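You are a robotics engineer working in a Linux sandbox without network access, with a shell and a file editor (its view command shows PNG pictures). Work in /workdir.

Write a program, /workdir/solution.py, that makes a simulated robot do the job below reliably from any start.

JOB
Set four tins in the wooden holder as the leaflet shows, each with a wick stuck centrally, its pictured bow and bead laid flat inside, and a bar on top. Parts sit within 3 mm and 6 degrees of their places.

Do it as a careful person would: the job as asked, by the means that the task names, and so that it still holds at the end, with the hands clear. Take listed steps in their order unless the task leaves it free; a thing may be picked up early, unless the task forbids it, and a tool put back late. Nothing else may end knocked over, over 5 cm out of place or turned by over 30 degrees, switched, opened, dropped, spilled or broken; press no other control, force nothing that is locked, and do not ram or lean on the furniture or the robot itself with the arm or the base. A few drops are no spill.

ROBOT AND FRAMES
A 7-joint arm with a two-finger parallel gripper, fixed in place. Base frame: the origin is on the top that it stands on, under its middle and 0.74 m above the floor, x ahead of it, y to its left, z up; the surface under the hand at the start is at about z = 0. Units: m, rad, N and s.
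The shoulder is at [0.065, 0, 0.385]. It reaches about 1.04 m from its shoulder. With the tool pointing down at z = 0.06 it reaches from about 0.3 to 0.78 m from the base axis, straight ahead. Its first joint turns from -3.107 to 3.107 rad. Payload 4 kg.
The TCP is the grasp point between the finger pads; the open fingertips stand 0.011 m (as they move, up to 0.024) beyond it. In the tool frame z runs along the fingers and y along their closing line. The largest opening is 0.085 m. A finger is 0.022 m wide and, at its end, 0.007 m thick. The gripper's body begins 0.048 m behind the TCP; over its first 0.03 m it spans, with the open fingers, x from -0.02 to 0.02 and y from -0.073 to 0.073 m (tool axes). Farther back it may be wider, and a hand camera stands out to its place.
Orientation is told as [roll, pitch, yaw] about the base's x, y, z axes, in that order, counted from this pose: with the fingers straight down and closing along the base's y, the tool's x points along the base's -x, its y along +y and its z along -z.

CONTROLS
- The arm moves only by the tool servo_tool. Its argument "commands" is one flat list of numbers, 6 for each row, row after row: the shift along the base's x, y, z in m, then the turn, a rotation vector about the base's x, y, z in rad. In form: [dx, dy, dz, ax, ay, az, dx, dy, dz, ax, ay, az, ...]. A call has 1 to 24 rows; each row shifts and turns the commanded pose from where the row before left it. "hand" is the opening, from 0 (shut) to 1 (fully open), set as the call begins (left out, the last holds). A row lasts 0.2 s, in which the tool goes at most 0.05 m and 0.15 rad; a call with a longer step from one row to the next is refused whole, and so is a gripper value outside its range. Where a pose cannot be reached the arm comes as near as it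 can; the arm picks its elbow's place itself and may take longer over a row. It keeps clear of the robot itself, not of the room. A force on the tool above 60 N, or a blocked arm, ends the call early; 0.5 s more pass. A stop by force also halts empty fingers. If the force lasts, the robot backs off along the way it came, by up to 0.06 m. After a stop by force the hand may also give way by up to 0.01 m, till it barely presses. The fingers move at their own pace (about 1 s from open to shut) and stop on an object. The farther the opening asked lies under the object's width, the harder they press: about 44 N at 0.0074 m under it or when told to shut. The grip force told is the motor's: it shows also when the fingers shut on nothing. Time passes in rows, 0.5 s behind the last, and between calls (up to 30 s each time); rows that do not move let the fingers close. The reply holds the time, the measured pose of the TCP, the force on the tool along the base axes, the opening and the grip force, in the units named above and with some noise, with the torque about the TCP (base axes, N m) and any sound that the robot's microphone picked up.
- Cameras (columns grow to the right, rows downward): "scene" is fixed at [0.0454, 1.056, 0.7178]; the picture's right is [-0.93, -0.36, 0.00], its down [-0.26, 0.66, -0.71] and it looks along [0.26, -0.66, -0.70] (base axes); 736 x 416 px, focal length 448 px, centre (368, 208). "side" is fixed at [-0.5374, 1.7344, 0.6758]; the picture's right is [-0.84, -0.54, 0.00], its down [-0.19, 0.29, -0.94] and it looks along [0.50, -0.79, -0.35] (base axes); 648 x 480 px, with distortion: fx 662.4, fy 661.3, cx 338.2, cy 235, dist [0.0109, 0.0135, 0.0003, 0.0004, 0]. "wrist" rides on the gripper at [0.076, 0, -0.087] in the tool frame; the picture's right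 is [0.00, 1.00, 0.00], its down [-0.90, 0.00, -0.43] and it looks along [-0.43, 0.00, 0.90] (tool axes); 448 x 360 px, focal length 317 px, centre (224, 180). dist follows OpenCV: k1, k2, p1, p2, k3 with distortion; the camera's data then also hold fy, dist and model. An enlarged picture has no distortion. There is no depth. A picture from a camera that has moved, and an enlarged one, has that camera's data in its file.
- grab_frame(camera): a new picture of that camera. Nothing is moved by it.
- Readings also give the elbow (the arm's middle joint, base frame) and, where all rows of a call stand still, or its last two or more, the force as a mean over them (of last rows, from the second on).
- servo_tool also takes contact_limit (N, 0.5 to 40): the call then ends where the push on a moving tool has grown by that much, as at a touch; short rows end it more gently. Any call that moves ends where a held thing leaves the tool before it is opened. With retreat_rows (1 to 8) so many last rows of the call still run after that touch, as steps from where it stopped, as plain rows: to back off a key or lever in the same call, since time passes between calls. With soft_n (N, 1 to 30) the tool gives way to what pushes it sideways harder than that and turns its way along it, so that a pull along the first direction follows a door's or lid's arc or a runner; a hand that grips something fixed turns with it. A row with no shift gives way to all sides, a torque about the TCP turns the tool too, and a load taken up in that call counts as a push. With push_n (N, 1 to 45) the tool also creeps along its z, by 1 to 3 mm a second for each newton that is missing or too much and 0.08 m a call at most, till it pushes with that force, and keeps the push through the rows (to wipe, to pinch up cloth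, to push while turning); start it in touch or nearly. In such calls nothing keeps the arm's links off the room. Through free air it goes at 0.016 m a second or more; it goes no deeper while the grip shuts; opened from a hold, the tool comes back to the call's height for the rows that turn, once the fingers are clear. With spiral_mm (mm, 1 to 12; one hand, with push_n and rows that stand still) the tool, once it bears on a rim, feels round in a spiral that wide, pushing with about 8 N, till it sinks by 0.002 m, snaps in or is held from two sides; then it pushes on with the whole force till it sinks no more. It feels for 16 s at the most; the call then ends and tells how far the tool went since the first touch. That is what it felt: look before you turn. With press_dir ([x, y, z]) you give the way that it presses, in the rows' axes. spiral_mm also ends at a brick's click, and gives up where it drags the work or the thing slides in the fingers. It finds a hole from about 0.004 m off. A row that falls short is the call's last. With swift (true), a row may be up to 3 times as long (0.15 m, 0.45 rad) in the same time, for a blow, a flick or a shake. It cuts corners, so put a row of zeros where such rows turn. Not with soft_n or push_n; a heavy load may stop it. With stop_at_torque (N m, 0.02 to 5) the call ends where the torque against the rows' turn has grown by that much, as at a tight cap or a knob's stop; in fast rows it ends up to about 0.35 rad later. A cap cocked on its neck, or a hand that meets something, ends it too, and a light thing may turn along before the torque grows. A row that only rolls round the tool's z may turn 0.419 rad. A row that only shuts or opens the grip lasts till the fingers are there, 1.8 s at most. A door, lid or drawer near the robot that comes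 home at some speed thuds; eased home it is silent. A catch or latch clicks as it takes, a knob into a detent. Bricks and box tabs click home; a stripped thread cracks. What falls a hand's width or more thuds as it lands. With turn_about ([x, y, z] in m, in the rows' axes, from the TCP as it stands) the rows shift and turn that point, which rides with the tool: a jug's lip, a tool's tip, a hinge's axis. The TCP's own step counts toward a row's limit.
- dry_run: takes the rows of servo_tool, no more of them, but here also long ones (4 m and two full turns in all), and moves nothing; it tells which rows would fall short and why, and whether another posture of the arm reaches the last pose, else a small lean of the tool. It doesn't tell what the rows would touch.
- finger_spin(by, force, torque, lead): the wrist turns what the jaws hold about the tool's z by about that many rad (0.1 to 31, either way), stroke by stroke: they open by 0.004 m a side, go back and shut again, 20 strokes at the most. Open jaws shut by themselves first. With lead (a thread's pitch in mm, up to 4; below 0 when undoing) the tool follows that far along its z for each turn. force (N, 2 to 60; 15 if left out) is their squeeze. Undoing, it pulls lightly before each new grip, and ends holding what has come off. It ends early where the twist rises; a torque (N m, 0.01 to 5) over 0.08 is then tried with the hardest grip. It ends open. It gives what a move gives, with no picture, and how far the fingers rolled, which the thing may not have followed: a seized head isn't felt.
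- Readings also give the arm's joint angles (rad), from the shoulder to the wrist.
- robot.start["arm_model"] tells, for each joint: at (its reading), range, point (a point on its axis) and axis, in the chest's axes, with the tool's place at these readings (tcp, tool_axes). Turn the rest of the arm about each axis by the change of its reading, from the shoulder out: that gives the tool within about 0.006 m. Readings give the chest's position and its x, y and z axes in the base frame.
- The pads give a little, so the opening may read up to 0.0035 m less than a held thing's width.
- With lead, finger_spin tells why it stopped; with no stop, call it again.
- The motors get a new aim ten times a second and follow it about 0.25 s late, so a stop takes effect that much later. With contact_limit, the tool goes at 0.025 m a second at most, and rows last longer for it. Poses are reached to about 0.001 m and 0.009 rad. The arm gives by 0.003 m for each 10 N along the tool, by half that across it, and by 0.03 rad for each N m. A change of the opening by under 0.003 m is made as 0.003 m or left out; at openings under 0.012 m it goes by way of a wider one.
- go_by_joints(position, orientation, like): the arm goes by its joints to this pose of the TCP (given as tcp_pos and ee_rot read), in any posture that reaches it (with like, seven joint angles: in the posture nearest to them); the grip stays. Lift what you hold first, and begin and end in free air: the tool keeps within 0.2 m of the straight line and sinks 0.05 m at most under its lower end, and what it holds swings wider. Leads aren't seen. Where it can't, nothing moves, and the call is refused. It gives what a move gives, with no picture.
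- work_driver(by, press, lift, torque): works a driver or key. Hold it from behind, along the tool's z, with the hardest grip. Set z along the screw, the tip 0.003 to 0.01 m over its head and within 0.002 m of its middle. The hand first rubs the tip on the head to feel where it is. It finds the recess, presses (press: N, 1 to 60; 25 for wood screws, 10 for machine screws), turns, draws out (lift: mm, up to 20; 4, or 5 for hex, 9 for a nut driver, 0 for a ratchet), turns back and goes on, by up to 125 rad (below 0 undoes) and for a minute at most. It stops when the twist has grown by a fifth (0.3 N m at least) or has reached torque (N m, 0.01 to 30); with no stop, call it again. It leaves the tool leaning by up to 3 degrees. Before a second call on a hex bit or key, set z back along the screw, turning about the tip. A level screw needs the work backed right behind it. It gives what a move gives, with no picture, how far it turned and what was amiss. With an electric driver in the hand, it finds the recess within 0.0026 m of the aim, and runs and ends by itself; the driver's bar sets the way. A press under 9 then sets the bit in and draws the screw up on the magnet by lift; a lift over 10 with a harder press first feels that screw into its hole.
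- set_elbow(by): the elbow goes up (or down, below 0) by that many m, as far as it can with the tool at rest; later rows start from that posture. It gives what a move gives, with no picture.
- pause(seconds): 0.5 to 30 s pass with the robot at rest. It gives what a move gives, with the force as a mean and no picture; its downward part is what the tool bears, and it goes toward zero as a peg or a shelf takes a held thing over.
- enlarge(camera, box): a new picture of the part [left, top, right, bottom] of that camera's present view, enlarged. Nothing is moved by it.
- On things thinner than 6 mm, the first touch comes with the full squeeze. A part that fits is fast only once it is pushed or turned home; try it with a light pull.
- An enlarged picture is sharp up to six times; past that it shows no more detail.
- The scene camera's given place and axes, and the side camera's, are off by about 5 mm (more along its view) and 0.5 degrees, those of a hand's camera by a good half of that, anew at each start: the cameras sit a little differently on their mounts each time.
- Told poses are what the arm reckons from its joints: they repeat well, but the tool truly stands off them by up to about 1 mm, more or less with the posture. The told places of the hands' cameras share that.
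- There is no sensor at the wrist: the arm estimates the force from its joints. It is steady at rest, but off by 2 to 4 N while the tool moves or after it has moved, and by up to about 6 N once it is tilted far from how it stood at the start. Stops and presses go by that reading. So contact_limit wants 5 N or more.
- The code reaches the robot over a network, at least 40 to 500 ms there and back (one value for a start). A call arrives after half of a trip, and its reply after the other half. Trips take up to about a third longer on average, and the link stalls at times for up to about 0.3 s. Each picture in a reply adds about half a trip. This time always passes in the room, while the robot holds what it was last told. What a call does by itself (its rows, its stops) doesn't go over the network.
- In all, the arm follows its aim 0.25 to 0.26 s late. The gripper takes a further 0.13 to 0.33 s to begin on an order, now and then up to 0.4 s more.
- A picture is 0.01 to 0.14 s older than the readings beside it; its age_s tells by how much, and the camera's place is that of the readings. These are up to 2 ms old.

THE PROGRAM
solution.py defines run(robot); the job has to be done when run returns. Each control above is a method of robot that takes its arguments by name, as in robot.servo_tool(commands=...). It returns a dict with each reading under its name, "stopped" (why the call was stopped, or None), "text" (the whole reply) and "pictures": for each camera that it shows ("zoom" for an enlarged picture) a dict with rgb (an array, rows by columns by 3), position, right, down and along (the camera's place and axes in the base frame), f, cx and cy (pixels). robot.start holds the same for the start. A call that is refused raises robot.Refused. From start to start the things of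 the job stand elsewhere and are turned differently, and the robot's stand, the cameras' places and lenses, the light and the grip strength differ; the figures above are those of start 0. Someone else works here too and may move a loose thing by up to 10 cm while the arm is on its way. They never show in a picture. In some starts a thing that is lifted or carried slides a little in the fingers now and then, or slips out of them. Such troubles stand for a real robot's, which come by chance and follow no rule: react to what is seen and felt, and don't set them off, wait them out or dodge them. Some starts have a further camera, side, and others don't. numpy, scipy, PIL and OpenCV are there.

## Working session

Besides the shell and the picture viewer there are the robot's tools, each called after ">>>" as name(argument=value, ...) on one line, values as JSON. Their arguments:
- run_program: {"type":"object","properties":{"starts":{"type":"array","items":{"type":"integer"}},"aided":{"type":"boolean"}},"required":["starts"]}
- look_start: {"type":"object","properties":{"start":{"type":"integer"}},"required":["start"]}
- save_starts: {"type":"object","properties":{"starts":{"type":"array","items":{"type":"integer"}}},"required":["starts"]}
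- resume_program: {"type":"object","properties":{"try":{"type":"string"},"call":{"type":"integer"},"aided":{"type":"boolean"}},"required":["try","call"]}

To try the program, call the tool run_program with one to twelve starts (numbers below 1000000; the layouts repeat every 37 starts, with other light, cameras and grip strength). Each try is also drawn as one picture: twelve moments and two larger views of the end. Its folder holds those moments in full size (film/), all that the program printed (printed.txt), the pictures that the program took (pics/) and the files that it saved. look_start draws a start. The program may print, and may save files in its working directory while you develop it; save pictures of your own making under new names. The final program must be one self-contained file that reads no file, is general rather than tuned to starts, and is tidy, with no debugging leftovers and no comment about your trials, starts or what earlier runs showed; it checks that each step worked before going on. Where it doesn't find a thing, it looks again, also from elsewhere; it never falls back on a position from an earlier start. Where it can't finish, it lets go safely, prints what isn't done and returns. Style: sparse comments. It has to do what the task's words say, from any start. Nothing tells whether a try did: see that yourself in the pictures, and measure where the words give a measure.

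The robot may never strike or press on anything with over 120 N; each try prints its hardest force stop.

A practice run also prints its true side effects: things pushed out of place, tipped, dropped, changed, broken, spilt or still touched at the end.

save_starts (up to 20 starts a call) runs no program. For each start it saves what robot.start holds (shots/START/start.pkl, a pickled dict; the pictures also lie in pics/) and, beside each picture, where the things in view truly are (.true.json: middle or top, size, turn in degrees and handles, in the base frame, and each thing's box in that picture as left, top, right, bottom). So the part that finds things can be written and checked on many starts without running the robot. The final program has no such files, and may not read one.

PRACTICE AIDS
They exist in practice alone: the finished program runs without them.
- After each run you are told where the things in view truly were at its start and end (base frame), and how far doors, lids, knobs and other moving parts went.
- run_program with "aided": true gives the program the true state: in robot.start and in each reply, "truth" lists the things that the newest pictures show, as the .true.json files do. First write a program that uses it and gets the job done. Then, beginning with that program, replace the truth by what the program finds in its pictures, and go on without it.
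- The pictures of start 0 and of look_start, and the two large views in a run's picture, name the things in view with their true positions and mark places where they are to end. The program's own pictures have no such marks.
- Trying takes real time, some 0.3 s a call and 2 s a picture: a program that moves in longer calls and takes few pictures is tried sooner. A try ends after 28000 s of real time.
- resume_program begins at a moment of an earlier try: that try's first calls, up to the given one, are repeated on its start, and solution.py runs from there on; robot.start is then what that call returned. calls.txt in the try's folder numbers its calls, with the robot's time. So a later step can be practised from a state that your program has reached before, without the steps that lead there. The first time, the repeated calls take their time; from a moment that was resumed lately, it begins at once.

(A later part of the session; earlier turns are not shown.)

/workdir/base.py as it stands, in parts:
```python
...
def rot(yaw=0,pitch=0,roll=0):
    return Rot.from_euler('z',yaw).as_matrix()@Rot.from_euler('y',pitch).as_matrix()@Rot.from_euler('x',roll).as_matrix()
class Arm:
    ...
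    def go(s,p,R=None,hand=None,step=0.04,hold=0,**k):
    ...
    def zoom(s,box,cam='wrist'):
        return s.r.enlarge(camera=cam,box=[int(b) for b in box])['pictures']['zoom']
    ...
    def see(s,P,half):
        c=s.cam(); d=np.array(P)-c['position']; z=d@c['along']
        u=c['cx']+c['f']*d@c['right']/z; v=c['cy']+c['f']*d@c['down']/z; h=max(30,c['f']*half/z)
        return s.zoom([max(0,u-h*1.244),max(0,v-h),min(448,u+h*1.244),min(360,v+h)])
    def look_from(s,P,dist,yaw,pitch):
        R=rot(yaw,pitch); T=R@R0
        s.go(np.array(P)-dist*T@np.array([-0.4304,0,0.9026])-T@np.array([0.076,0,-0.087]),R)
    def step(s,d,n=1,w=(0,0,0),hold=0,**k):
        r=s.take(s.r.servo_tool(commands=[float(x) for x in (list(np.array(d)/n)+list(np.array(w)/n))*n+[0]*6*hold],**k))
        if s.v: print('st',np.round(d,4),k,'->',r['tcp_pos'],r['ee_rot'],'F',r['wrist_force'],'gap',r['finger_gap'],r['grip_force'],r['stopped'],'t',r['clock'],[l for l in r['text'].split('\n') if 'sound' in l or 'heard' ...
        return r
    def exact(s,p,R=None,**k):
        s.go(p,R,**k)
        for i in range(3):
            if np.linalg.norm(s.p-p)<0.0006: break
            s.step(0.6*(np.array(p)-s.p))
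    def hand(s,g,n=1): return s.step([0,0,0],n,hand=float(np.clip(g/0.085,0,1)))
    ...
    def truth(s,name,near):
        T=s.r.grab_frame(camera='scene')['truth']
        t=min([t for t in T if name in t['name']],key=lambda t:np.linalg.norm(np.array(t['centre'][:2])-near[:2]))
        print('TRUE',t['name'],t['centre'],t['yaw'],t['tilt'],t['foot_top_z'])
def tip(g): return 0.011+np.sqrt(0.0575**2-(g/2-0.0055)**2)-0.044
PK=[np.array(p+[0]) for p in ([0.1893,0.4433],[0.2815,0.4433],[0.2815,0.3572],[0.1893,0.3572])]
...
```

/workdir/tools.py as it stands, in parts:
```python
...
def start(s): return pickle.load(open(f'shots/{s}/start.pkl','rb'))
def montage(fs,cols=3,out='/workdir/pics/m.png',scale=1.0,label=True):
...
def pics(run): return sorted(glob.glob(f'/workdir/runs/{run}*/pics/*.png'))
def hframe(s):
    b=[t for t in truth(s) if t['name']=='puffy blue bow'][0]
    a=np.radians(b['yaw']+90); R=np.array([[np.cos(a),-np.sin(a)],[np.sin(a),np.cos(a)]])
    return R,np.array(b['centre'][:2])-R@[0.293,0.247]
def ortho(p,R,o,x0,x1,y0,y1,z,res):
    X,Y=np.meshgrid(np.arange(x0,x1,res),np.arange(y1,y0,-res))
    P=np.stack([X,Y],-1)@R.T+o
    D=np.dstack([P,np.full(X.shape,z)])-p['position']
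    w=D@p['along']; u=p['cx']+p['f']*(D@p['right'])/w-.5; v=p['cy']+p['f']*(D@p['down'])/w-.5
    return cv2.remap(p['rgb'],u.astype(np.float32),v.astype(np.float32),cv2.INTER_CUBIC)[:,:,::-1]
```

>>> resume_program(try="009_start0", call=83, aided=true)

```text
start 0: the program ran to its end; ended at 232 s after 77 calls; force stops 0; side effects: none; picture: runs/015_start0/film.png
truly, at the start (base frame, m): unwicked tin middle [0.212, 0.672, 0.013], turned -129.0 degrees; tabbed wick middle [0.19, 0.301, 0.027], turned -136.0 degrees; puffy black bow middle [0.251, 0.247, 0.008], turned -80.0 degrees; large yellow bead middle [0.209, 0.201, 0.011], turned -90.0 degrees; wick bar middle [0.468, 0.701, 0.006], turned 145.0 degrees; unwicked tin middle [0.073, 0.474, 0.013], turned 24.0 degrees; tabbed wick middle [0.37, 0.261, 0.027], turned 70.0 degrees; puffy red bow middle [0.167, 0.247, 0.008], turned -105.0 degrees; large green bead middle [0.293, 0.201, 0.011], turned -90.0 degrees; wick bar middle [0.348, 0.554, 0.006], turned -97.0 degrees; unwicked tin middle [0.39, 0.443, 0.013], turned 142.0 degrees; tabbed wick middle [0.391, 0.089, 0.027], turned -164.0 degrees; puffy blue bow middle [0.293, 0.247, 0.008], turned -90.0 degrees; large pink bead middle [0.167, 0.201, 0.011], turned -90.0 degrees; wick bar middle [0.25, 0.568, 0.006], turned 98.0 degrees; unwicked tin middle [0.072, 0.671, 0.013], turned -63.0 degrees
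truly, at the end (base frame, m): unwicked tin middle [0.281, 0.357, 0.019], turned -130.0 degrees; tabbed wick middle [0.283, 0.443, 0.035], turned -135.0 degrees; puffy black bow middle [0.295, 0.444, 0.013], turned -86.0 degrees; large yellow bead middle [0.209, 0.201, 0.011], turned -90.0 degrees; wick bar middle [0.468, 0.701, 0.006], turned 145.0 degrees; unwicked tin middle [0.189, 0.444, 0.019], turned 23.0 degrees; tabbed wick middle [0.189, 0.443, 0.035], turned 70.0 degrees; puffy red bow middle [0.292, 0.357, 0.013], turned -91.0 degrees; large green bead middle [0.293, 0.201, 0.011], turned -90.0 degrees; wick bar middle [0.348, 0.554, 0.006], turned -97.0 degrees; unwicked tin middle [0.282, 0.443, 0.019], turned 143.0 degrees; tabbed wick middle [0.282, 0.357, 0.035], turned -142.0 degrees; puffy blue bow middle [0.311, 0.63, 0.004], turned -82.0 degrees; large pink bead middle [0.167, 0.201, 0.011], turned -90.0 degrees; wick bar middle [0.282, 0.443, 0.035], turned 90.0 degrees; unwicked tin middle [0.072, 0.671, 0.013], turned -63.0 degrees
 0.026], 'yaw': -63.0, 'tilt': 0, 'foot_top_z': [0.0, 0.026]}], 'pictures': {}}
{'stopped': None, 'text': 'every row is in reach', 'every row is in reach': '', 'truth': [{'name': 'unwicked tin', 'centre': [0.281, 0.357, 0.019], 'size': [0.057, 0.057, 0.026], 'yaw': -130.0, 'tilt': 0, 'foot_top_z': [0.006, 0.032]}, {'name': 'tabbed wick', 'centre': [0.283, 0.443, 0.035], 'size': [0.015, 0.015, 0.054], 'yaw': -135.0, 'tilt': 0, 'foot_top_z': [0.008, 0.062]}, {'name': 'puffy black bow', 'centre': [0.295, 0.444, 0.013], 'size': [0.023, 0.013, 0.008], 'yaw': -86.0, 'tilt': 6, 'foot_top_z': [0.008, 0.018]}, {'name': 'large yellow bead', 'centre': [0.209, 0.201, 0.011], 'size': [0.015, 0.014, 0.014], 'yaw': -90.0, 'tilt':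 0, 'foot_top_z': [0.004, 0.018]}, {'name': 'wick bar', 'centre': [0.468, 0.701, 0.006], 'size': [0.076, 0.014, 0.011], 'yaw': 145.0, 'tilt': 0, 'foot_top_z': [0.0, 0.011]}, {'name': 'unwicked tin', 'centre': [0.189, 0.444, 0.019], 'size': [0.057, 0.057, 0.026], 'yaw': 23.0, 'tilt': 0, 'foot_top_z': [0.006, 0.032]}, {'name': 'tabbed wick', 'centre': [0.189, 0.443, 0.035], 'size': [0.015, 0.015, 0.054], 'yaw': 70.0, 'tilt': 0, 'foot_top_z': [0.008, 0.062]}, {'name': 'puffy red bow', 'centre': [0.292, 0.357, 0.013], 'size': [0.023, 0.013, 0.008], 'yaw': -91.0, 'tilt': 7, 'foot_top_z': [0.008, 0.018]}, {'name': 'large green bead', 'centre': [0.293, 0.201, 0.011], 'size': [0.015, 0.014, 0.014], 'yaw': -90.0, 'tilt': 0, 'foot_top_z': [0.004, 0.018]}, {'name': 'wick bar', 'centre': [0.348, 0.554, 0.006], 'size': [0.076, 0.014, 0.011], 'yaw': -97.0, 'tilt': 0, 'foot_top_z': [0.0, 0.011]}, {'name': 'unwicked tin', 'centre': [0.282, 0.443, 0.019], 'size': [0.057, 0.057, 0.026], 'yaw': 143.0, 'tilt': 0, 'foot_top_z': [0.006, 0.032]}, {'name': 'tabbed wick', 'centre': [0.282, 0.357, 0.035], 'size': [0.015, 0.015, 0.054], 'yaw': -142.0, 'tilt': 0, 'foot_top_z': [0.008, 0.062]}, {'name': 'puffy blue bow', 'centre': [0.311, 0.63, 0.004], 'size': [0.023, 0.013, 0.008], 'yaw': -82.0, 'tilt': 0, 'foot_top_z': [0.0, 0.008]}, {'name': 'large pink bead', 'centre': [0.167, 0.201, 0.011], 'size': [0.015, 0.014, 0.014], 'yaw': -90.0, 'tilt': 0, 'foot_top_z': [0.004, 0.018]}, {'name': 'wick bar', 'centre': [0.282, 0.443, 0.035], 'size': [0.076, 0.014, 0.011], 'yaw': 90.0, 'tilt': 0, 'foot_top_z': [0.029, 0.04]}, {'name': 'unwicked tin', 'centre': [0.072, 0.671, 0.013], 'size': [0.057, 0.057, 0.026], 'yaw': -63.0, 'tilt': 0, 'foot_top_z': [0.0, 0.026]}], 'pictures': {}}
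```

```bash
cd /workdir && head -c 700 runs/015*/printed.txt; python3 -c "
from tools import *
f=[x for x in pics('015') if 'zoom' in x]
montage(f,4,scale=0.8)"
```

```text
TRUE puffy blue bow [0.311, 0.63, 0.004] -82.0 0 [0.0, 0.008]
TRUE puffy black bow [0.295, 0.444, 0.013] -86.0 6 [0.008, 0.018]
TRUE puffy red bow [0.292, 0.357, 0.013] -91.0 7 [0.008, 0.018]
bar [0.2503, 0.5681, 0.0285] [-0.005, -0.002, -1.426] [-1.2, 1.5, 1.2] 0.014 19.2 
down [0.2817, 0.444, 0.0579] [0.004, 0.005, -1.571] [-0.4, 0.8, 0.0] 0.014 18.8 stopped in row 18: t
TRUE wick bar [0.282, 0.443, 0.035] 90.0 0 [0.029, 0.04]
TRUE tabbed wick [0.283, 0.443, 0.035] -135.0 0 [0.008, 0.062]
{'stopped': None, 'text': 'would fall short: row 1, 2, 3, 4 (row 1: joint 4 at its end (1 is at the shoulder); short by 0.016 m and 0.0 rad; no clear posture reaches the last pose from here)', 'would fall
```

View /workdir/pics/m.png

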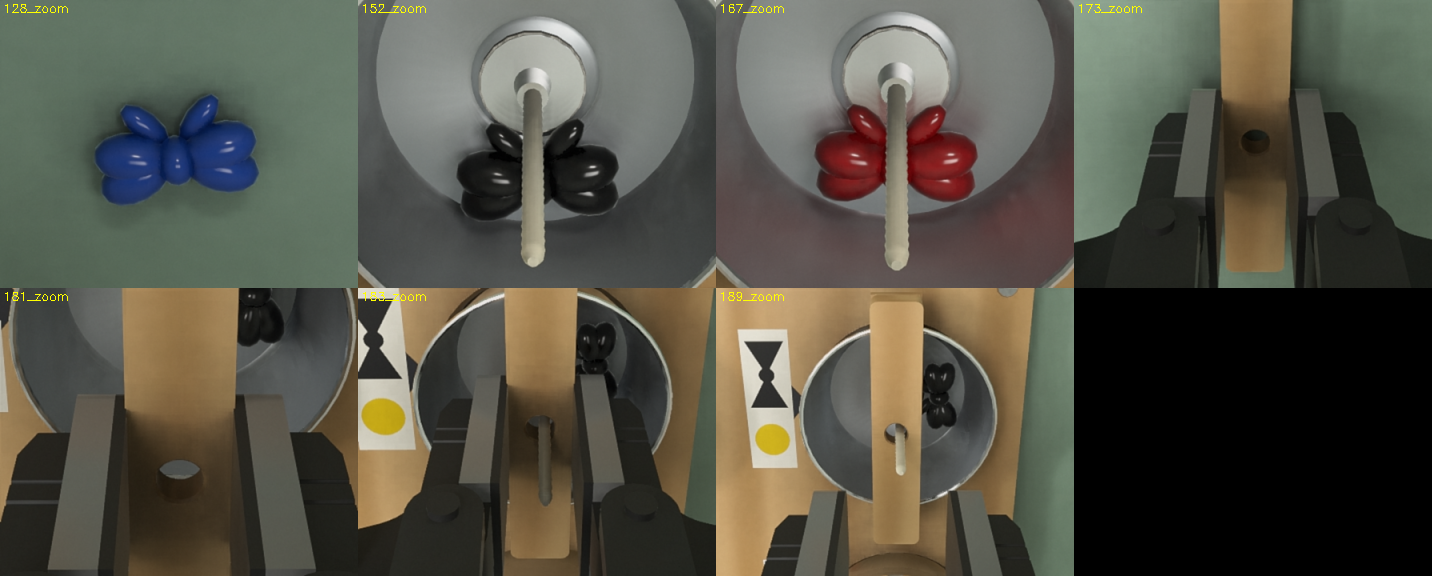

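```bash
cd /workdir && cat base.py > solution.py; cat >> solution.py <<'E'
def run(robot):
    a=Arm(robot)
    C=PK[0]; zt=0.040+tip(0)
    a.go(C+[0,0,0.12],rot(0),hand=0.25); a.exact(C+[0,0,zt],step=0.02); a.hand(0)
    out=[]
    for i in range(8):
        r=a.step([0,0,-0.002],1,hold=3); out.append((a.p[2],r['wrist_force'][2],[k for k in r if 'sound' in k or 'hear' in k]))
    print([(float(z),f,s) for z,f,s in out])
    a.step([0,0,0.016],4); a.hand(0.02); a.go(C+[0,0,0.12]); a.truth('tabbed',C)
    # which wicks hold
    for C in PK[1:3]:
        a.go(C+[0,0,0.12]); a.exact(C+[0,0,zt],step=0.02); a.hand(0); a.step([0,0,0.004],2); a.truth('tin',C); a.step([0,0,-0.004],2); a.hand(0.02); a.go(C+[0,0,0.12])
    C=PK[0]
    a.hand(0.085)
    for pitch in (0.445,0,-0.3):
        a.look_from(C+[0,0,0.01],0.22,0,pitch); a.see(C+[0,0,0.009],0.01)
    a.go([0.25,0.4,0.2],rot(0))
    P=[0.25,0.17,0.002]
    a.go([0.38,0.22,0.17],rot(0,-0.3)); p=robot.grab_frame(camera='wrist')
    a.go([0.40,0.25,0.20],rot(0,-0.45)); p=robot.grab_frame(camera='wrist')
    for b in ([150,60,240,132],[150,120,240,192],[150,230,260,318]): a.zoom(b)
E
```

```text
(no output)
```

>>> resume_program(try="009_start0", call=83, aided=true)

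```text
start 0: the program ran to its end; ended at 195 s after 51 calls; force stops 0; side effects: none; picture: runs/016_start0/film.png
truly, at the start (base frame, m): unwicked tin middle [0.212, 0.672, 0.013], turned -129.0 degrees; tabbed wick middle [0.19, 0.301, 0.027], turned -136.0 degrees; puffy black bow middle [0.251, 0.247, 0.008], turned -80.0 degrees; large yellow bead middle [0.209, 0.201, 0.011], turned -90.0 degrees; wick bar middle [0.468, 0.701, 0.006], turned 145.0 degrees; unwicked tin middle [0.073, 0.474, 0.013], turned 24.0 degrees; tabbed wick middle [0.37, 0.261, 0.027], turned 70.0 degrees; puffy red bow middle [0.167, 0.247, 0.008], turned -105.0 degrees; large green bead middle [0.293, 0.201, 0.011], turned -90.0 degrees; wick bar middle [0.348, 0.554, 0.006], turned -97.0 degrees; unwicked tin middle [0.39, 0.443, 0.013], turned 142.0 degrees; tabbed wick middle [0.391, 0.089, 0.027], turned -164.0 degrees; puffy blue bow middle [0.293, 0.247, 0.008], turned -90.0 degrees; large pink bead middle [0.167, 0.201, 0.011], turned -90.0 degrees; wick bar middle [0.25, 0.568, 0.006], turned 98.0 degrees; unwicked tin middle [0.072, 0.671, 0.013], turned -63.0 degrees
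truly, at the end (base frame, m): unwicked tin middle [0.282, 0.356, 0.019], turned -130.0 degrees; tabbed wick middle [0.282, 0.444, 0.035], turned -136.0 degrees; puffy black bow middle [0.251, 0.247, 0.008], turned -80.0 degrees; large yellow bead middle [0.209, 0.201, 0.011], turned -90.0 degrees; wick bar middle [0.468, 0.701, 0.006], turned 145.0 degrees; unwicked tin middle [0.189, 0.444, 0.019], turned 24.0 degrees; tabbed wick middle [0.189, 0.443, 0.035], turned 70.0 degrees; puffy red bow middle [0.167, 0.247, 0.008], turned -105.0 degrees; large green bead middle [0.293, 0.201, 0.011], turned -90.0 degrees; wick bar middle [0.348, 0.554, 0.006], turned -97.0 degrees; unwicked tin middle [0.282, 0.444, 0.019], turned 141.0 degrees; tabbed wick middle [0.282, 0.357, 0.035], turned -142.0 degrees; puffy blue bow middle [0.293, 0.247, 0.008], turned -90.0 degrees; large pink bead middle [0.167, 0.201, 0.011], turned -90.0 degrees; wick bar middle [0.25, 0.568, 0.006], turned 98.0 degrees; unwicked tin middle [0.072, 0.671, 0.013], turned -63.0 degrees
[(0.0638, 1.2, []), (0.0638, 5.6, []), (0.0638, 9.9, []), (0.064, 13.9, []), (0.0639, 18.2, []), (0.0639, 22.3, []), (0.0633, 25.0, []), (0.0613, 25.4, [])]
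TRUE tabbed wick [0.189, 0.443, 0.035] 70.0 0 [0.008, 0.062]
TRUE unwicked tin [0.282, 0.444, 0.019] 141.0 0 [0.006, 0.032]
TRUE unwicked tin [0.282, 0.356, 0.023] -130.0 0 [0.01, 0.036]
```

```bash
cd /workdir && python3 -c "
from tools import *
f=[x for x in pics('016') if 'zoom' in x or 'wrist' in x]
montage(f[-8:],4,scale=0.9)"
```

```text
(no output)
```

View /workdir/pics/m.png

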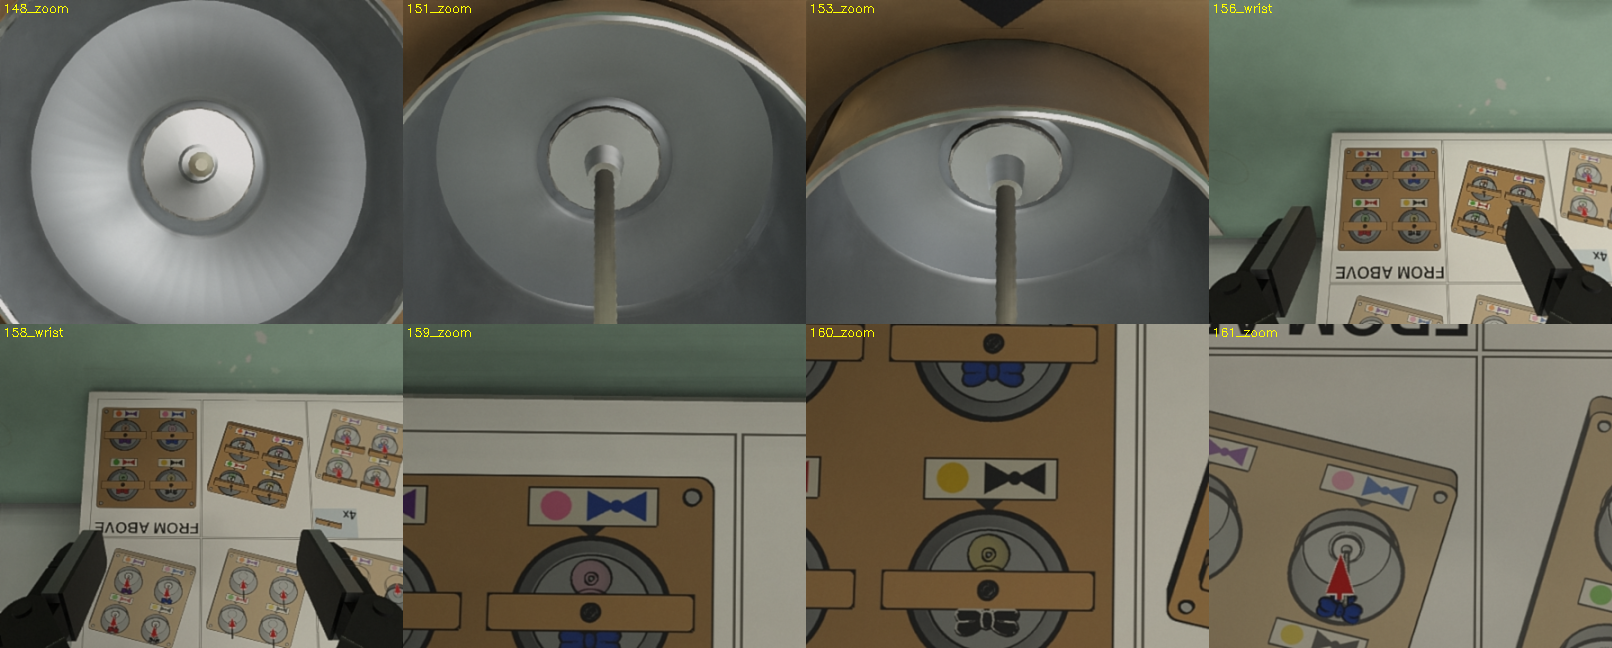

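```bash
cd /workdir; ls; cat base.py; cat tools.py
```

```text
an1.py
an2.py
base.py
e0.npy
pics
runs
shots
solution.py
start0
tools.py
import numpy as np, cv2, time
from scipy.spatial.transform import Rotation as Rot
R0=np.diag([-1.,1.,-1.])
def rot(yaw=0,pitch=0,roll=0):
    return Rot.from_euler('z',yaw).as_matrix()@Rot.from_euler('y',pitch).as_matrix()@Rot.from_euler('x',roll).as_matrix()
class Arm:
    v=False
    def say(s,t): r=s.last; print(t,r['tcp_pos'],r['ee_rot'],r['wrist_force'],r['finger_gap'],r['grip_force'],(r['stopped'] or '')[:20])
    def __init__(s,robot):
        s.r=robot; s.take(robot.servo_tool(commands=[0]*6))
    def take(s,r):
        s.last=r
        s.p=np.array(r['tcp_pos']); s.R=Rot.from_euler('xyz',r['ee_rot']).as_matrix()
        return r
    def go(s,p,R=None,hand=None,step=0.04,hold=0,**k):
        p=np.array(p,float); R=s.R if R is None else R
        d=p-s.p; w=Rot.from_matrix(R@s.R.T).as_rotvec()
        n=max(1,int(np.ceil(max(np.linalg.norm(d)/step,np.linalg.norm(w)/0.14))))
        rows=[list(d/n)+list(w/n)]*n+[[0]*6]*hold
        while rows:
            kk=dict(k)
            if hand is not None: kk['hand']=hand
            r=s.take(s.r.servo_tool(commands=[float(x) for row in rows[:24] for x in row],**kk)); rows=rows[24:]
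            if r['stopped']: break
        if s.v: print('go',np.round(p,4),'->',r['tcp_pos'],r['ee_rot'],'F',r['wrist_force'],'gap',r['finger_gap'],r['grip_force'],r['stopped'],'t',r['clock'])
        return r
    def zoom(s,box,cam='wrist'):
        return s.r.enlarge(camera=cam,box=[int(b) for b in box])['pictures']['zoom']
    def cam(s):
        R=s.R@R0
        return dict(position=s.p+R@np.array([0.076,0,-0.087]),right=R@np.array([0,1.,0]),down=R@np.array([-0.9026,0,-0.4304]),along=R@np.array([-0.4304,0,0.9026]),f=316.9,cx=224,cy=180)
    def see(s,P,half):
        c=s.cam(); d=np.array(P)-c['position']; z=d@c['along']
        u=c['cx']+c['f']*d@c['right']/z; v=c['cy']+c['f']*d@c['down']/z; h=max(30,c['f']*half/z)
        return s.zoom([max(0,u-h*1.244),max(0,v-h),min(448,u+h*1.244),min(360,v+h)])
    def look_from(s,P,dist,yaw,pitch):
        R=rot(yaw,pitch); T=R@R0
        s.go(np.array(P)-dist*T@np.array([-0.4304,0,0.9026])-T@np.array([0.076,0,-0.087]),R)
    def step(s,d,n=1,w=(0,0,0),hold=0,**k):
        r=s.take(s.r.servo_tool(commands=[float(x) for x in (list(np.array(d)/n)+list(np.array(w)/n))*n+[0]*6*hold],**k))
        if s.v: print('st',np.round(d,4),k,'->',r['tcp_pos'],r['ee_rot'],'F',r['wrist_force'],'gap',r['finger_gap'],r['grip_force'],r['stopped'],'t',r['clock'],[l for l in r['text'].split('\n') if 'sound' in l or 'heard' in l or 'mean' in l])
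        return r
    def exact(s,p,R=None,**k):
        s.go(p,R,**k)
        for i in range(3):
            if np.linalg.norm(s.p-p)<0.0006: break
            s.step(0.6*(np.array(p)-s.p))
    def hand(s,g,n=1): return s.step([0,0,0],n,hand=float(np.clip(g/0.085,0,1)))
    def ext(s,P,cam='side',h=30):
        p=s.r.start['pictures'][cam]; d=np.array(P)-p['position']; u=p['cx']+p['f']*d@p['right']/(d@p['along']); v=p['cy']+p['f']*d@p['down']/(d@p['along'])
        return s.zoom([u-h*1.35,v-h,u+h*1.35,v+h],cam)
    def truth(s,name,near):
        T=s.r.grab_frame(camera='scene')['truth']
        t=min([t for t in T if name in t['name']],key=lambda t:np.linalg.norm(np.array(t['centre'][:2])-near[:2]))
        print('TRUE',t['name'],t['centre'],t['yaw'],t['tilt'],t['foot_top_z'])
def tip(g): return 0.011+np.sqrt(0.0575**2-(g/2-0.0055)**2)-0.044
PK=[np.array(p+[0]) for p in ([0.1893,0.4433],[0.2815,0.4433],[0.2815,0.3572],[0.1893,0.3572])]
def true(robot,name,near):
    T=robot.grab_frame(camera='scene')['truth']
    return min([t for t in T if name in t['name']],key=lambda t:np.linalg.norm(np.array(t['centre'][:2])-near[:2]))
import json,pickle,glob,numpy as np,cv2
def truth(s):
    T={}
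    for f in glob.glob(f'shots/{s}/pics/*.true.json'):
        for t in json.load(open(f))['things']:
            T[(t['name'],tuple(t['centre']))]=t
    return list(T.values())
def start(s): return pickle.load(open(f'shots/{s}/start.pkl','rb'))
def montage(fs,cols=3,out='/workdir/pics/m.png',scale=1.0,label=True):
    ims=[]
    for f in fs:
        im=cv2.imread(f) if isinstance(f,str) else f
        im=im.copy()
        if scale!=1: im=cv2.resize(im,None,fx=scale,fy=scale,interpolation=cv2.INTER_AREA if scale<1 else cv2.INTER_CUBIC)
        if label and isinstance(f,str): cv2.putText(im,f.split('/')[-1][:-4],(3,12),0,0.4,(0,255,255),1)
        ims.append(im)
    h=max(i.shape[0] for i in ims); w=max(i.shape[1] for i in ims)
    rows=(len(ims)+cols-1)//cols
    M=np.zeros((rows*h,cols*w,3),np.uint8)
    for k,i in enumerate(ims): M[k//cols*h:k//cols*h+i.shape[0],k%cols*w:k%cols*w+i.shape[1]]=i
    cv2.imwrite(out,M)
def pic(f):
    d=json.load(open(f[:-4]+'.json'))
    for k in ('position','right','down','along'): d[k]=np.array(d[k])
    d['rgb']=cv2.imread(f)[:,:,::-1].copy()
    return d
def pics(run): return sorted(glob.glob(f'/workdir/runs/{run}*/pics/*.png'))
def hframe(s):
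    b=[t for t in truth(s) if t['name']=='puffy blue bow'][0]
    a=np.radians(b['yaw']+90); R=np.array([[np.cos(a),-np.sin(a)],[np.sin(a),np.cos(a)]])
    return R,np.array(b['centre'][:2])-R@[0.293,0.247]
def ortho(p,R,o,x0,x1,y0,y1,z,res):
    X,Y=np.meshgrid(np.arange(x0,x1,res),np.arange(y1,y0,-res))
    P=np.stack([X,Y],-1)@R.T+o
    D=np.dstack([P,np.full(X.shape,z)])-p['position']
    w=D@p['along']; u=p['cx']+p['f']*(D@p['right'])/w-.5; v=p['cy']+p['f']*(D@p['down'])/w-.5
    return cv2.remap(p['rgb'],u.astype(np.float32),v.astype(np.float32),cv2.INTER_CUBIC)[:,:,::-1]
```

```bash
cd /workdir; cat an2.py; ls shots/0 shots/0/pics; ls tries 2>/dev/null | head -30; cat shots/0/pics/*scene*.true.json | head -80
```

```text
from tools import *
from scipy.optimize import least_squares
from scipy.spatial.transform import Rotation as Rot
P=[pic(f) for f in pics('006')[3:11]]
res=0.0002
def proj(p,X):
    D=X-p['position']; w=D@p['along']
    return np.stack([p['cx']+p['f']*(D@p['right'])/w,p['cy']+p['f']*(D@p['down'])/w],-1)
obs=[]
for k,p in enumerate(P):
    im=ortho(p,np.eye(2),np.zeros(2),0.13,0.33,0.30,0.50,0.014,res)
    if k==0: cv2.imwrite('pics/m.png',im)
    lab=cv2.cvtColor(im,cv2.COLOR_BGR2LAB).astype(float)
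    white=((lab[...,0]>130)&(np.hypot(lab[...,1]-128,lab[...,2]-132)<12)).astype(np.uint8)
    cs,_=cv2.findContours(white,cv2.RETR_EXTERNAL,cv2.CHAIN_APPROX_NONE)
    for c in cs:
        (cx,cy),(w,h),a=cv2.minAreaRect(c)
        if abs(max(w,h)*res-0.045)>0.008 or abs(min(w,h)*res-0.014)>0.004: continue
        m=np.zeros_like(white); cv2.fillPoly(m,[cv2.boxPoints(((cx,cy),(w-6,h-6),a)).astype(np.int32)],1)
        wc=np.median(lab[(m&white)>0],0); d=np.linalg.norm(lab-wc,axis=2)*m
        n,L,st,ce=cv2.connectedComponentsWithStats((d>25).astype(np.uint8))
        X=np.array([0.13+cx*res,0.5-cy*res]); idx=2*int(X[0]>0.2)+int(X[1]>0.4)
        out=[]
        for j in range(1,n):
            if st[j,4]<800: continue
            mm=cv2.dilate((L==j).astype(np.uint8),np.ones((5,5)))>0
            wgt=np.minimum(1,d/np.median(d[L==j]))*mm
            yy,xx=np.mgrid[:im.shape[0],:im.shape[1]]
            Q=np.array([0.13+(wgt*xx).sum()/wgt.sum()*res,0.5-(wgt*yy).sum()/wgt.sum()*res,0.014])
            obs.append((k,idx*2+int(Q[1]>X[1]),proj(p,Q))); out.append((Q[:2].round(4),st[j,2:4]*res))
        if k==0: print(X,w*res,h*res,out)
print(len(obs))
def fix(p,e):
    B=np.stack([p['right'],p['down'],p['along']],1); B2=B@Rot.from_rotvec(e[3:6]).as_matrix()
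    return dict(p,position=p['position']+B@e[:3],right=B2[:,0],down=B2[:,1],along=B2[:,2],f=p['f']*(1+e[6]))
for usef in (0,1):
  def r(x):
    e=x[:7].copy(); e[6]*=usef; X=np.c_[x[8:].reshape(8,2),np.full(8,x[7])]
    return np.concatenate([proj(fix(P[k],e),X[i])-u for k,i,u in obs]+[x[6:7]*.01])
  x0=np.r_[np.zeros(7),0.014,np.tile([0.2,0.4],8)]
  s=least_squares(r,x0); print((s.x[:8]*1000).round(2)); print((s.x[8:].reshape(8,2)*1000).round(2)); print('rms',np.sqrt(np.mean(s.fun**2)))
  rr=s.fun[:-1].reshape(-1,2); ks=np.array([o[0] for o in obs])
  print([ (rr[ks==k].mean(0).round(2).tolist(),rr[ks==k].std(0).round(2).tolist()) for k in range(8)],[p['f'] for p in P])
  if not usef: np.save('e0.npy',s.x[:7]); e0=s.x[:7]*[1,1,1,1,1,1,0]; z0=s.x[7]
cv2.imwrite('pics/m.png',ortho(fix(P[0],e0),np.eye(2),np.zeros(2),0.13,0.33,0.30,0.50,z0,res))
shots/0:
pics
start.pkl

shots/0/pics:
000_scene.json
000_scene.png
000_scene.true.json
000_side.json
000_side.png
000_side.true.json
000_wrist.json
000_wrist.png
000_wrist.true.json
{"time_s": 0.0, "things": [{"name": "unwicked tin", "centre": [0.212, 0.672, 0.013], "size": [0.057, 0.057, 0.026], "yaw": -129.0, "tilt": 0, "foot_top_z": [0.0, 0.026], "box": [342, 301, 376, 335]}, {"name": "tabbed wick", "centre": [0.19, 0.301, 0.027], "size": [0.015, 0.015, 0.054], "yaw": -136.0, "tilt": 0, "foot_top_z": [0.0, 0.054]}, {"name": "puffy black bow", "centre": [0.251, 0.247, 0.008], "size": [0.023, 0.013, 0.008], "yaw": -80.0, "tilt": 0, "foot_top_z": [0.004, 0.012], "box": [407, 167, 413, 174]}, {"name": "large yellow bead", "centre": [0.209, 0.201, 0.011], "size": [0.015, 0.014, 0.014], "yaw": -90.0, "tilt": 0, "foot_top_z": [0.004, 0.018], "box": [429, 159, 435, 165]}, {"name": "wick bar", "centre": [0.468, 0.701, 0.006], "size": [0.076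, 0.014, 0.011], "yaw": 145.0, "tilt": 0, "foot_top_z": [0.0, 0.011], "box": [216, 275, 239, 309]}, {"name": "unwicked tin", "centre": [0.073, 0.474, 0.013], "size": [0.057, 0.057, 0.026], "yaw": 24.0, "tilt": 0, "foot_top_z": [0.0, 0.026], "box": [447, 243, 478, 272]}, {"name": "tabbed wick", "centre": [0.37, 0.261, 0.027], "size": [0.015, 0.015, 0.054], "yaw": 70.0, "tilt": 0, "foot_top_z": [0.0, 0.054], "box": [359, 148, 365, 167]}, {"name": "puffy red bow", "centre": [0.167, 0.247, 0.008], "size": [0.023, 0.013, 0.008], "yaw": -105.0, "tilt": 0, "foot_top_z": [0.004, 0.012], "box": [439, 175, 448, 182]}, {"name": "large green bead", "centre": [0.293, 0.201, 0.011], "size": [0.015, 0.014, 0.014], "yaw": -90.0, "tilt": 0, "foot_top_z": [0.004, 0.018]}, {"name": "wick bar", "centre": [0.348, 0.554, 0.006], "size": [0.076, 0.014, 0.011], "yaw": -97.0, "tilt": 0, "foot_top_z": [0.0, 0.011], "box": [305, 237, 331, 268]}, {"name": "unwicked tin", "centre": [0.39, 0.443, 0.013], "size": [0.057, 0.057, 0.026], "yaw": 142.0, "tilt": 0, "foot_top_z": [0.0, 0.026], "box": [309, 195, 336, 219]}, {"name": "tabbed wick", "centre": [0.391, 0.089, 0.027], "size": [0.015, 0.015, 0.054], "yaw": -164.0, "tilt": 0, "foot_top_z": [0.0, 0.054]}, {"name": "puffy blue bow", "centre": [0.293, 0.247, 0.008], "size": [0.023, 0.013, 0.008], "yaw": -90.0, "tilt": 0, "foot_top_z": [0.004, 0.012]}, {"name": "large pink bead", "centre": [0.167, 0.201, 0.011], "size": [0.015, 0.014, 0.014], "yaw": -90.0, "tilt": 0, "foot_top_z": [0.004, 0.018]}, {"name": "wick bar", "centre": [0.25, 0.568, 0.006], "size": [0.076, 0.014, 0.011], "yaw": 98.0, "tilt": 0, "foot_top_z": [0.0, 0.011], "box": [353, 254, 369, 289]}, {"name": "unwicked tin", "centre": [0.072, 0.671, 0.013], "size": [0.057, 0.057, 0.026], "yaw":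 -63.0, "tilt": 0, "foot_top_z": [0.0, 0.026], "box": [420, 326, 455, 362]}]}
```

View /workdir/start0/pics/000_scene.png

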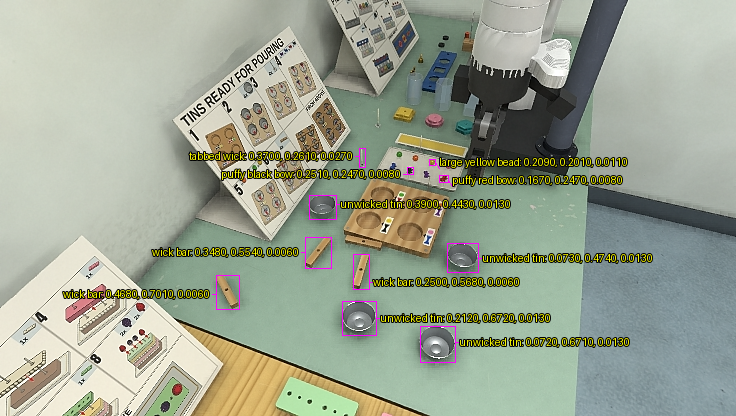

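```bash
cd /workdir; python -c "
from tools import *
import glob
fs=[glob.glob(f'shots/{s}/pics/*scene.png')[0] for s in range(20)]
print([cv2.imread(f).shape for f in fs])
montage(fs[:6],2)
for s in range(20):
    st=start(s); p=st['pictures']['scene']; R,o=hframe(s)
    print(s,list(st['pictures']),np.round(R.T@(np.array(p['position'][:2])-o),2),round(p['position'][2],2),p['f'],p['rgb'].shape[:2],'dist' in p,'tcp',np.round(R.T@(np.array(st['tcp_pos'][:2])-o),2),round(st['tcp_pos'][2],2),st['ee_rot'],round(np.degrees(np.arctan2(R[1,0],R[0,0]))),np.round(R.T@(np.array([0.06,0])-o),2), st['pictures']['wrist']['f'],st['pictures']['wrist']['rgb'].shape[:2],'dist' in st['pictures']['wrist'])
"
```

```text
[(416, 736, 3), (416, 736, 3), (416, 736, 3), (416, 736, 3), (416, 736, 3), (416, 736, 3), (416, 736, 3), (416, 736, 3), (416, 736, 3), (416, 736, 3), (416, 736, 3), (416, 736, 3), (416, 736, 3), (416, 736, 3), (416, 736, 3), (416, 736, 3), (416, 736, 3), (416, 736, 3), (416, 736, 3), (416, 736, 3)]
0 ['scene', 'wrist', 'side'] [0.05 1.06] 0.72 447.9 (416, 736) False tcp [0.08 0.52] 0.31 [0.002, 0.0, 0.0] 0 [0.06 0.  ] 316.9 (360, 448) False
1 ['scene', 'wrist', 'side'] [0.28 0.96] 0.89 486.8 (416, 736) False tcp [0.07 0.47] 0.31 [0.0, 0.0, 0.002] 0 [0.06 0.  ] 316.9 (360, 448) False
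2 ['scene', 'wrist', 'side'] [-0.4   0.98] 0.69 571.5 (416, 736) False tcp [0.39 0.26] 0.24 [0.0, 0.0, 0.002] -45 [-0.01 -0.01] 316.9 (360, 448) False
3 ['scene', 'wrist', 'side'] [-0.21  1.29] 0.92 571.5 (416, 736) False tcp [0.   0.38] 0.33 [0.0, 0.0, 0.002] -6 [ 0.05 -0.08] 316.9 (360, 448) False
4 ['scene', 'wrist', 'side'] [-0.34  1.06] 1.0 571.5 (416, 736) False tcp [0.21 0.33] 0.3 [-0.002, 0.002, 0.0] -4 [ 0.08 -0.07] 316.9 (360, 448) False
5 ['scene', 'wrist', 'side'] [-0.24  1.04] 0.68 512.2 (416, 736) False tcp [0.32 0.39] 0.32 [0.0, 0.0, 0.0] 0 [ 0.06 -0.05] 316.9 (360, 448) False
6 ['scene', 'wrist', 'side'] [-0.05  1.07] 0.77 475.2 (416, 736) False tcp [-0.01  0.4 ] 0.34 [0.0, -0.002, 0.0] 2 [ 0.   -0.06] 316.9 (360, 448) False
7 ['scene', 'wrist', 'side'] [0.01 1.  ] 0.79 405.1 (416, 736) False tcp [0.53 0.18] 0.31 [0.0, 0.0, 0.002] 0 [0.06 0.  ] 316.9 (360, 448) False
8 ['scene', 'wrist', 'side'] [-0.52  1.03] 0.97 571.5 (416, 736) False tcp [0.38 0.24] 0.34 [0.0, 0.0, 0.0] 0 [ 0.01 -0.05] 316.9 (360, 448) False
9 ['scene', 'wrist', 'side'] [-0.13  0.98] 0.75 497.4 (416, 736) False tcp [-0.09  0.36] 0.32 [0.0, 0.0, 0.0] 0 [ 0.01 -0.1 ] 316.9 (360, 448) False
10 ['scene', 'wrist', 'side'] [-0.11  1.  ] 0.75 445.8 (416, 736) False tcp [0.48 0.13] 0.34 [0.0, 0.0, 0.0] 0 [ 0.06 -0.05] 316.9 (360, 448) False
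11 ['scene', 'wrist', 'side'] [-0.31  1.03] 0.66 557.5 (416, 736) False tcp [-0.16  0.29] 0.26 [0.002, 0.0, -0.002] -45 [-0.01 -0.11] 316.9 (360, 448) False
12 ['scene', 'wrist', 'side'] [-0.01  1.15] 0.64 512.5 (416, 736) False tcp [0.26 0.28] 0.27 [0.0, 0.0, 0.0] 1 [ 0.03 -0.09] 316.9 (360, 448) False
13 ['scene', 'wrist', 'side'] [-0.17  0.95] 0.83 480.0 (416, 736) False tcp [0.44 0.13] 0.33 [0.0, 0.0, 0.0] -90 [0.   0.06] 316.9 (360, 448) False
14 ['scene', 'wrist', 'side'] [-0.27  1.02] 0.7 526.1 (416, 736) False tcp [0.14 0.32] 0.32 [0.002, 0.0, 0.002] 4 [ 0.05 -0.09] 316.9 (360, 448) False
15 ['scene', 'wrist', 'side'] [-0.06  0.96] 0.91 473.2 (416, 736) False tcp [0.31 0.25] 0.27 [0.0, 0.002, -0.002] 0 [ 0.01 -0.05] 316.9 (360, 448) False
16 ['scene', 'wrist', 'side'] [-0.11  1.13] 0.61 533.6 (416, 736) False tcp [0.1  0.53] 0.31 [0.002, -0.002, -0.005] -45 [0.04 0.09] 316.9 (360, 448) False
17 ['scene', 'wrist', 'side'] [-0.1   1.03] 0.67 490.5 (416, 736) False tcp [0.24 0.41] 0.26 [0.0, 0.0, 0.0] -45 [-0.01 -0.01] 316.9 (360, 448) False
18 ['scene', 'wrist', 'side'] [-0.27  1.27] 0.93 571.5 (416, 736) False tcp [0.31 0.36] 0.31 [-0.001, 0.0, 0.002] 0 [ 0.01 -0.05] 316.9 (360, 448) False
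19 ['scene', 'wrist', 'side'] [-0.21  0.92] 0.78 477.7 (416, 736) False tcp [0.32 0.04] 0.3 [0.002, -0.002, 0.001] 1 [-0.02 -0.1 ] 316.9 (360, 448) False
```

```bash
cd /workdir; python -c "
from tools import *
ims=[]
for s in range(20):
    st=start(s); p=st['pictures']['scene']; R,o=hframe(s)
    for k in ('position','right','down','along'): p[k]=np.array(p[k])
    im=ortho(p,R,o,-0.2,0.6,-0.1,0.85,0.01,0.0025).copy()
    cv2.putText(im,str(s),(5,20),0,0.7,(0,0,255),2)
    ims.append(im)
montage(ims,5)
"
```

```text
(no output)
```

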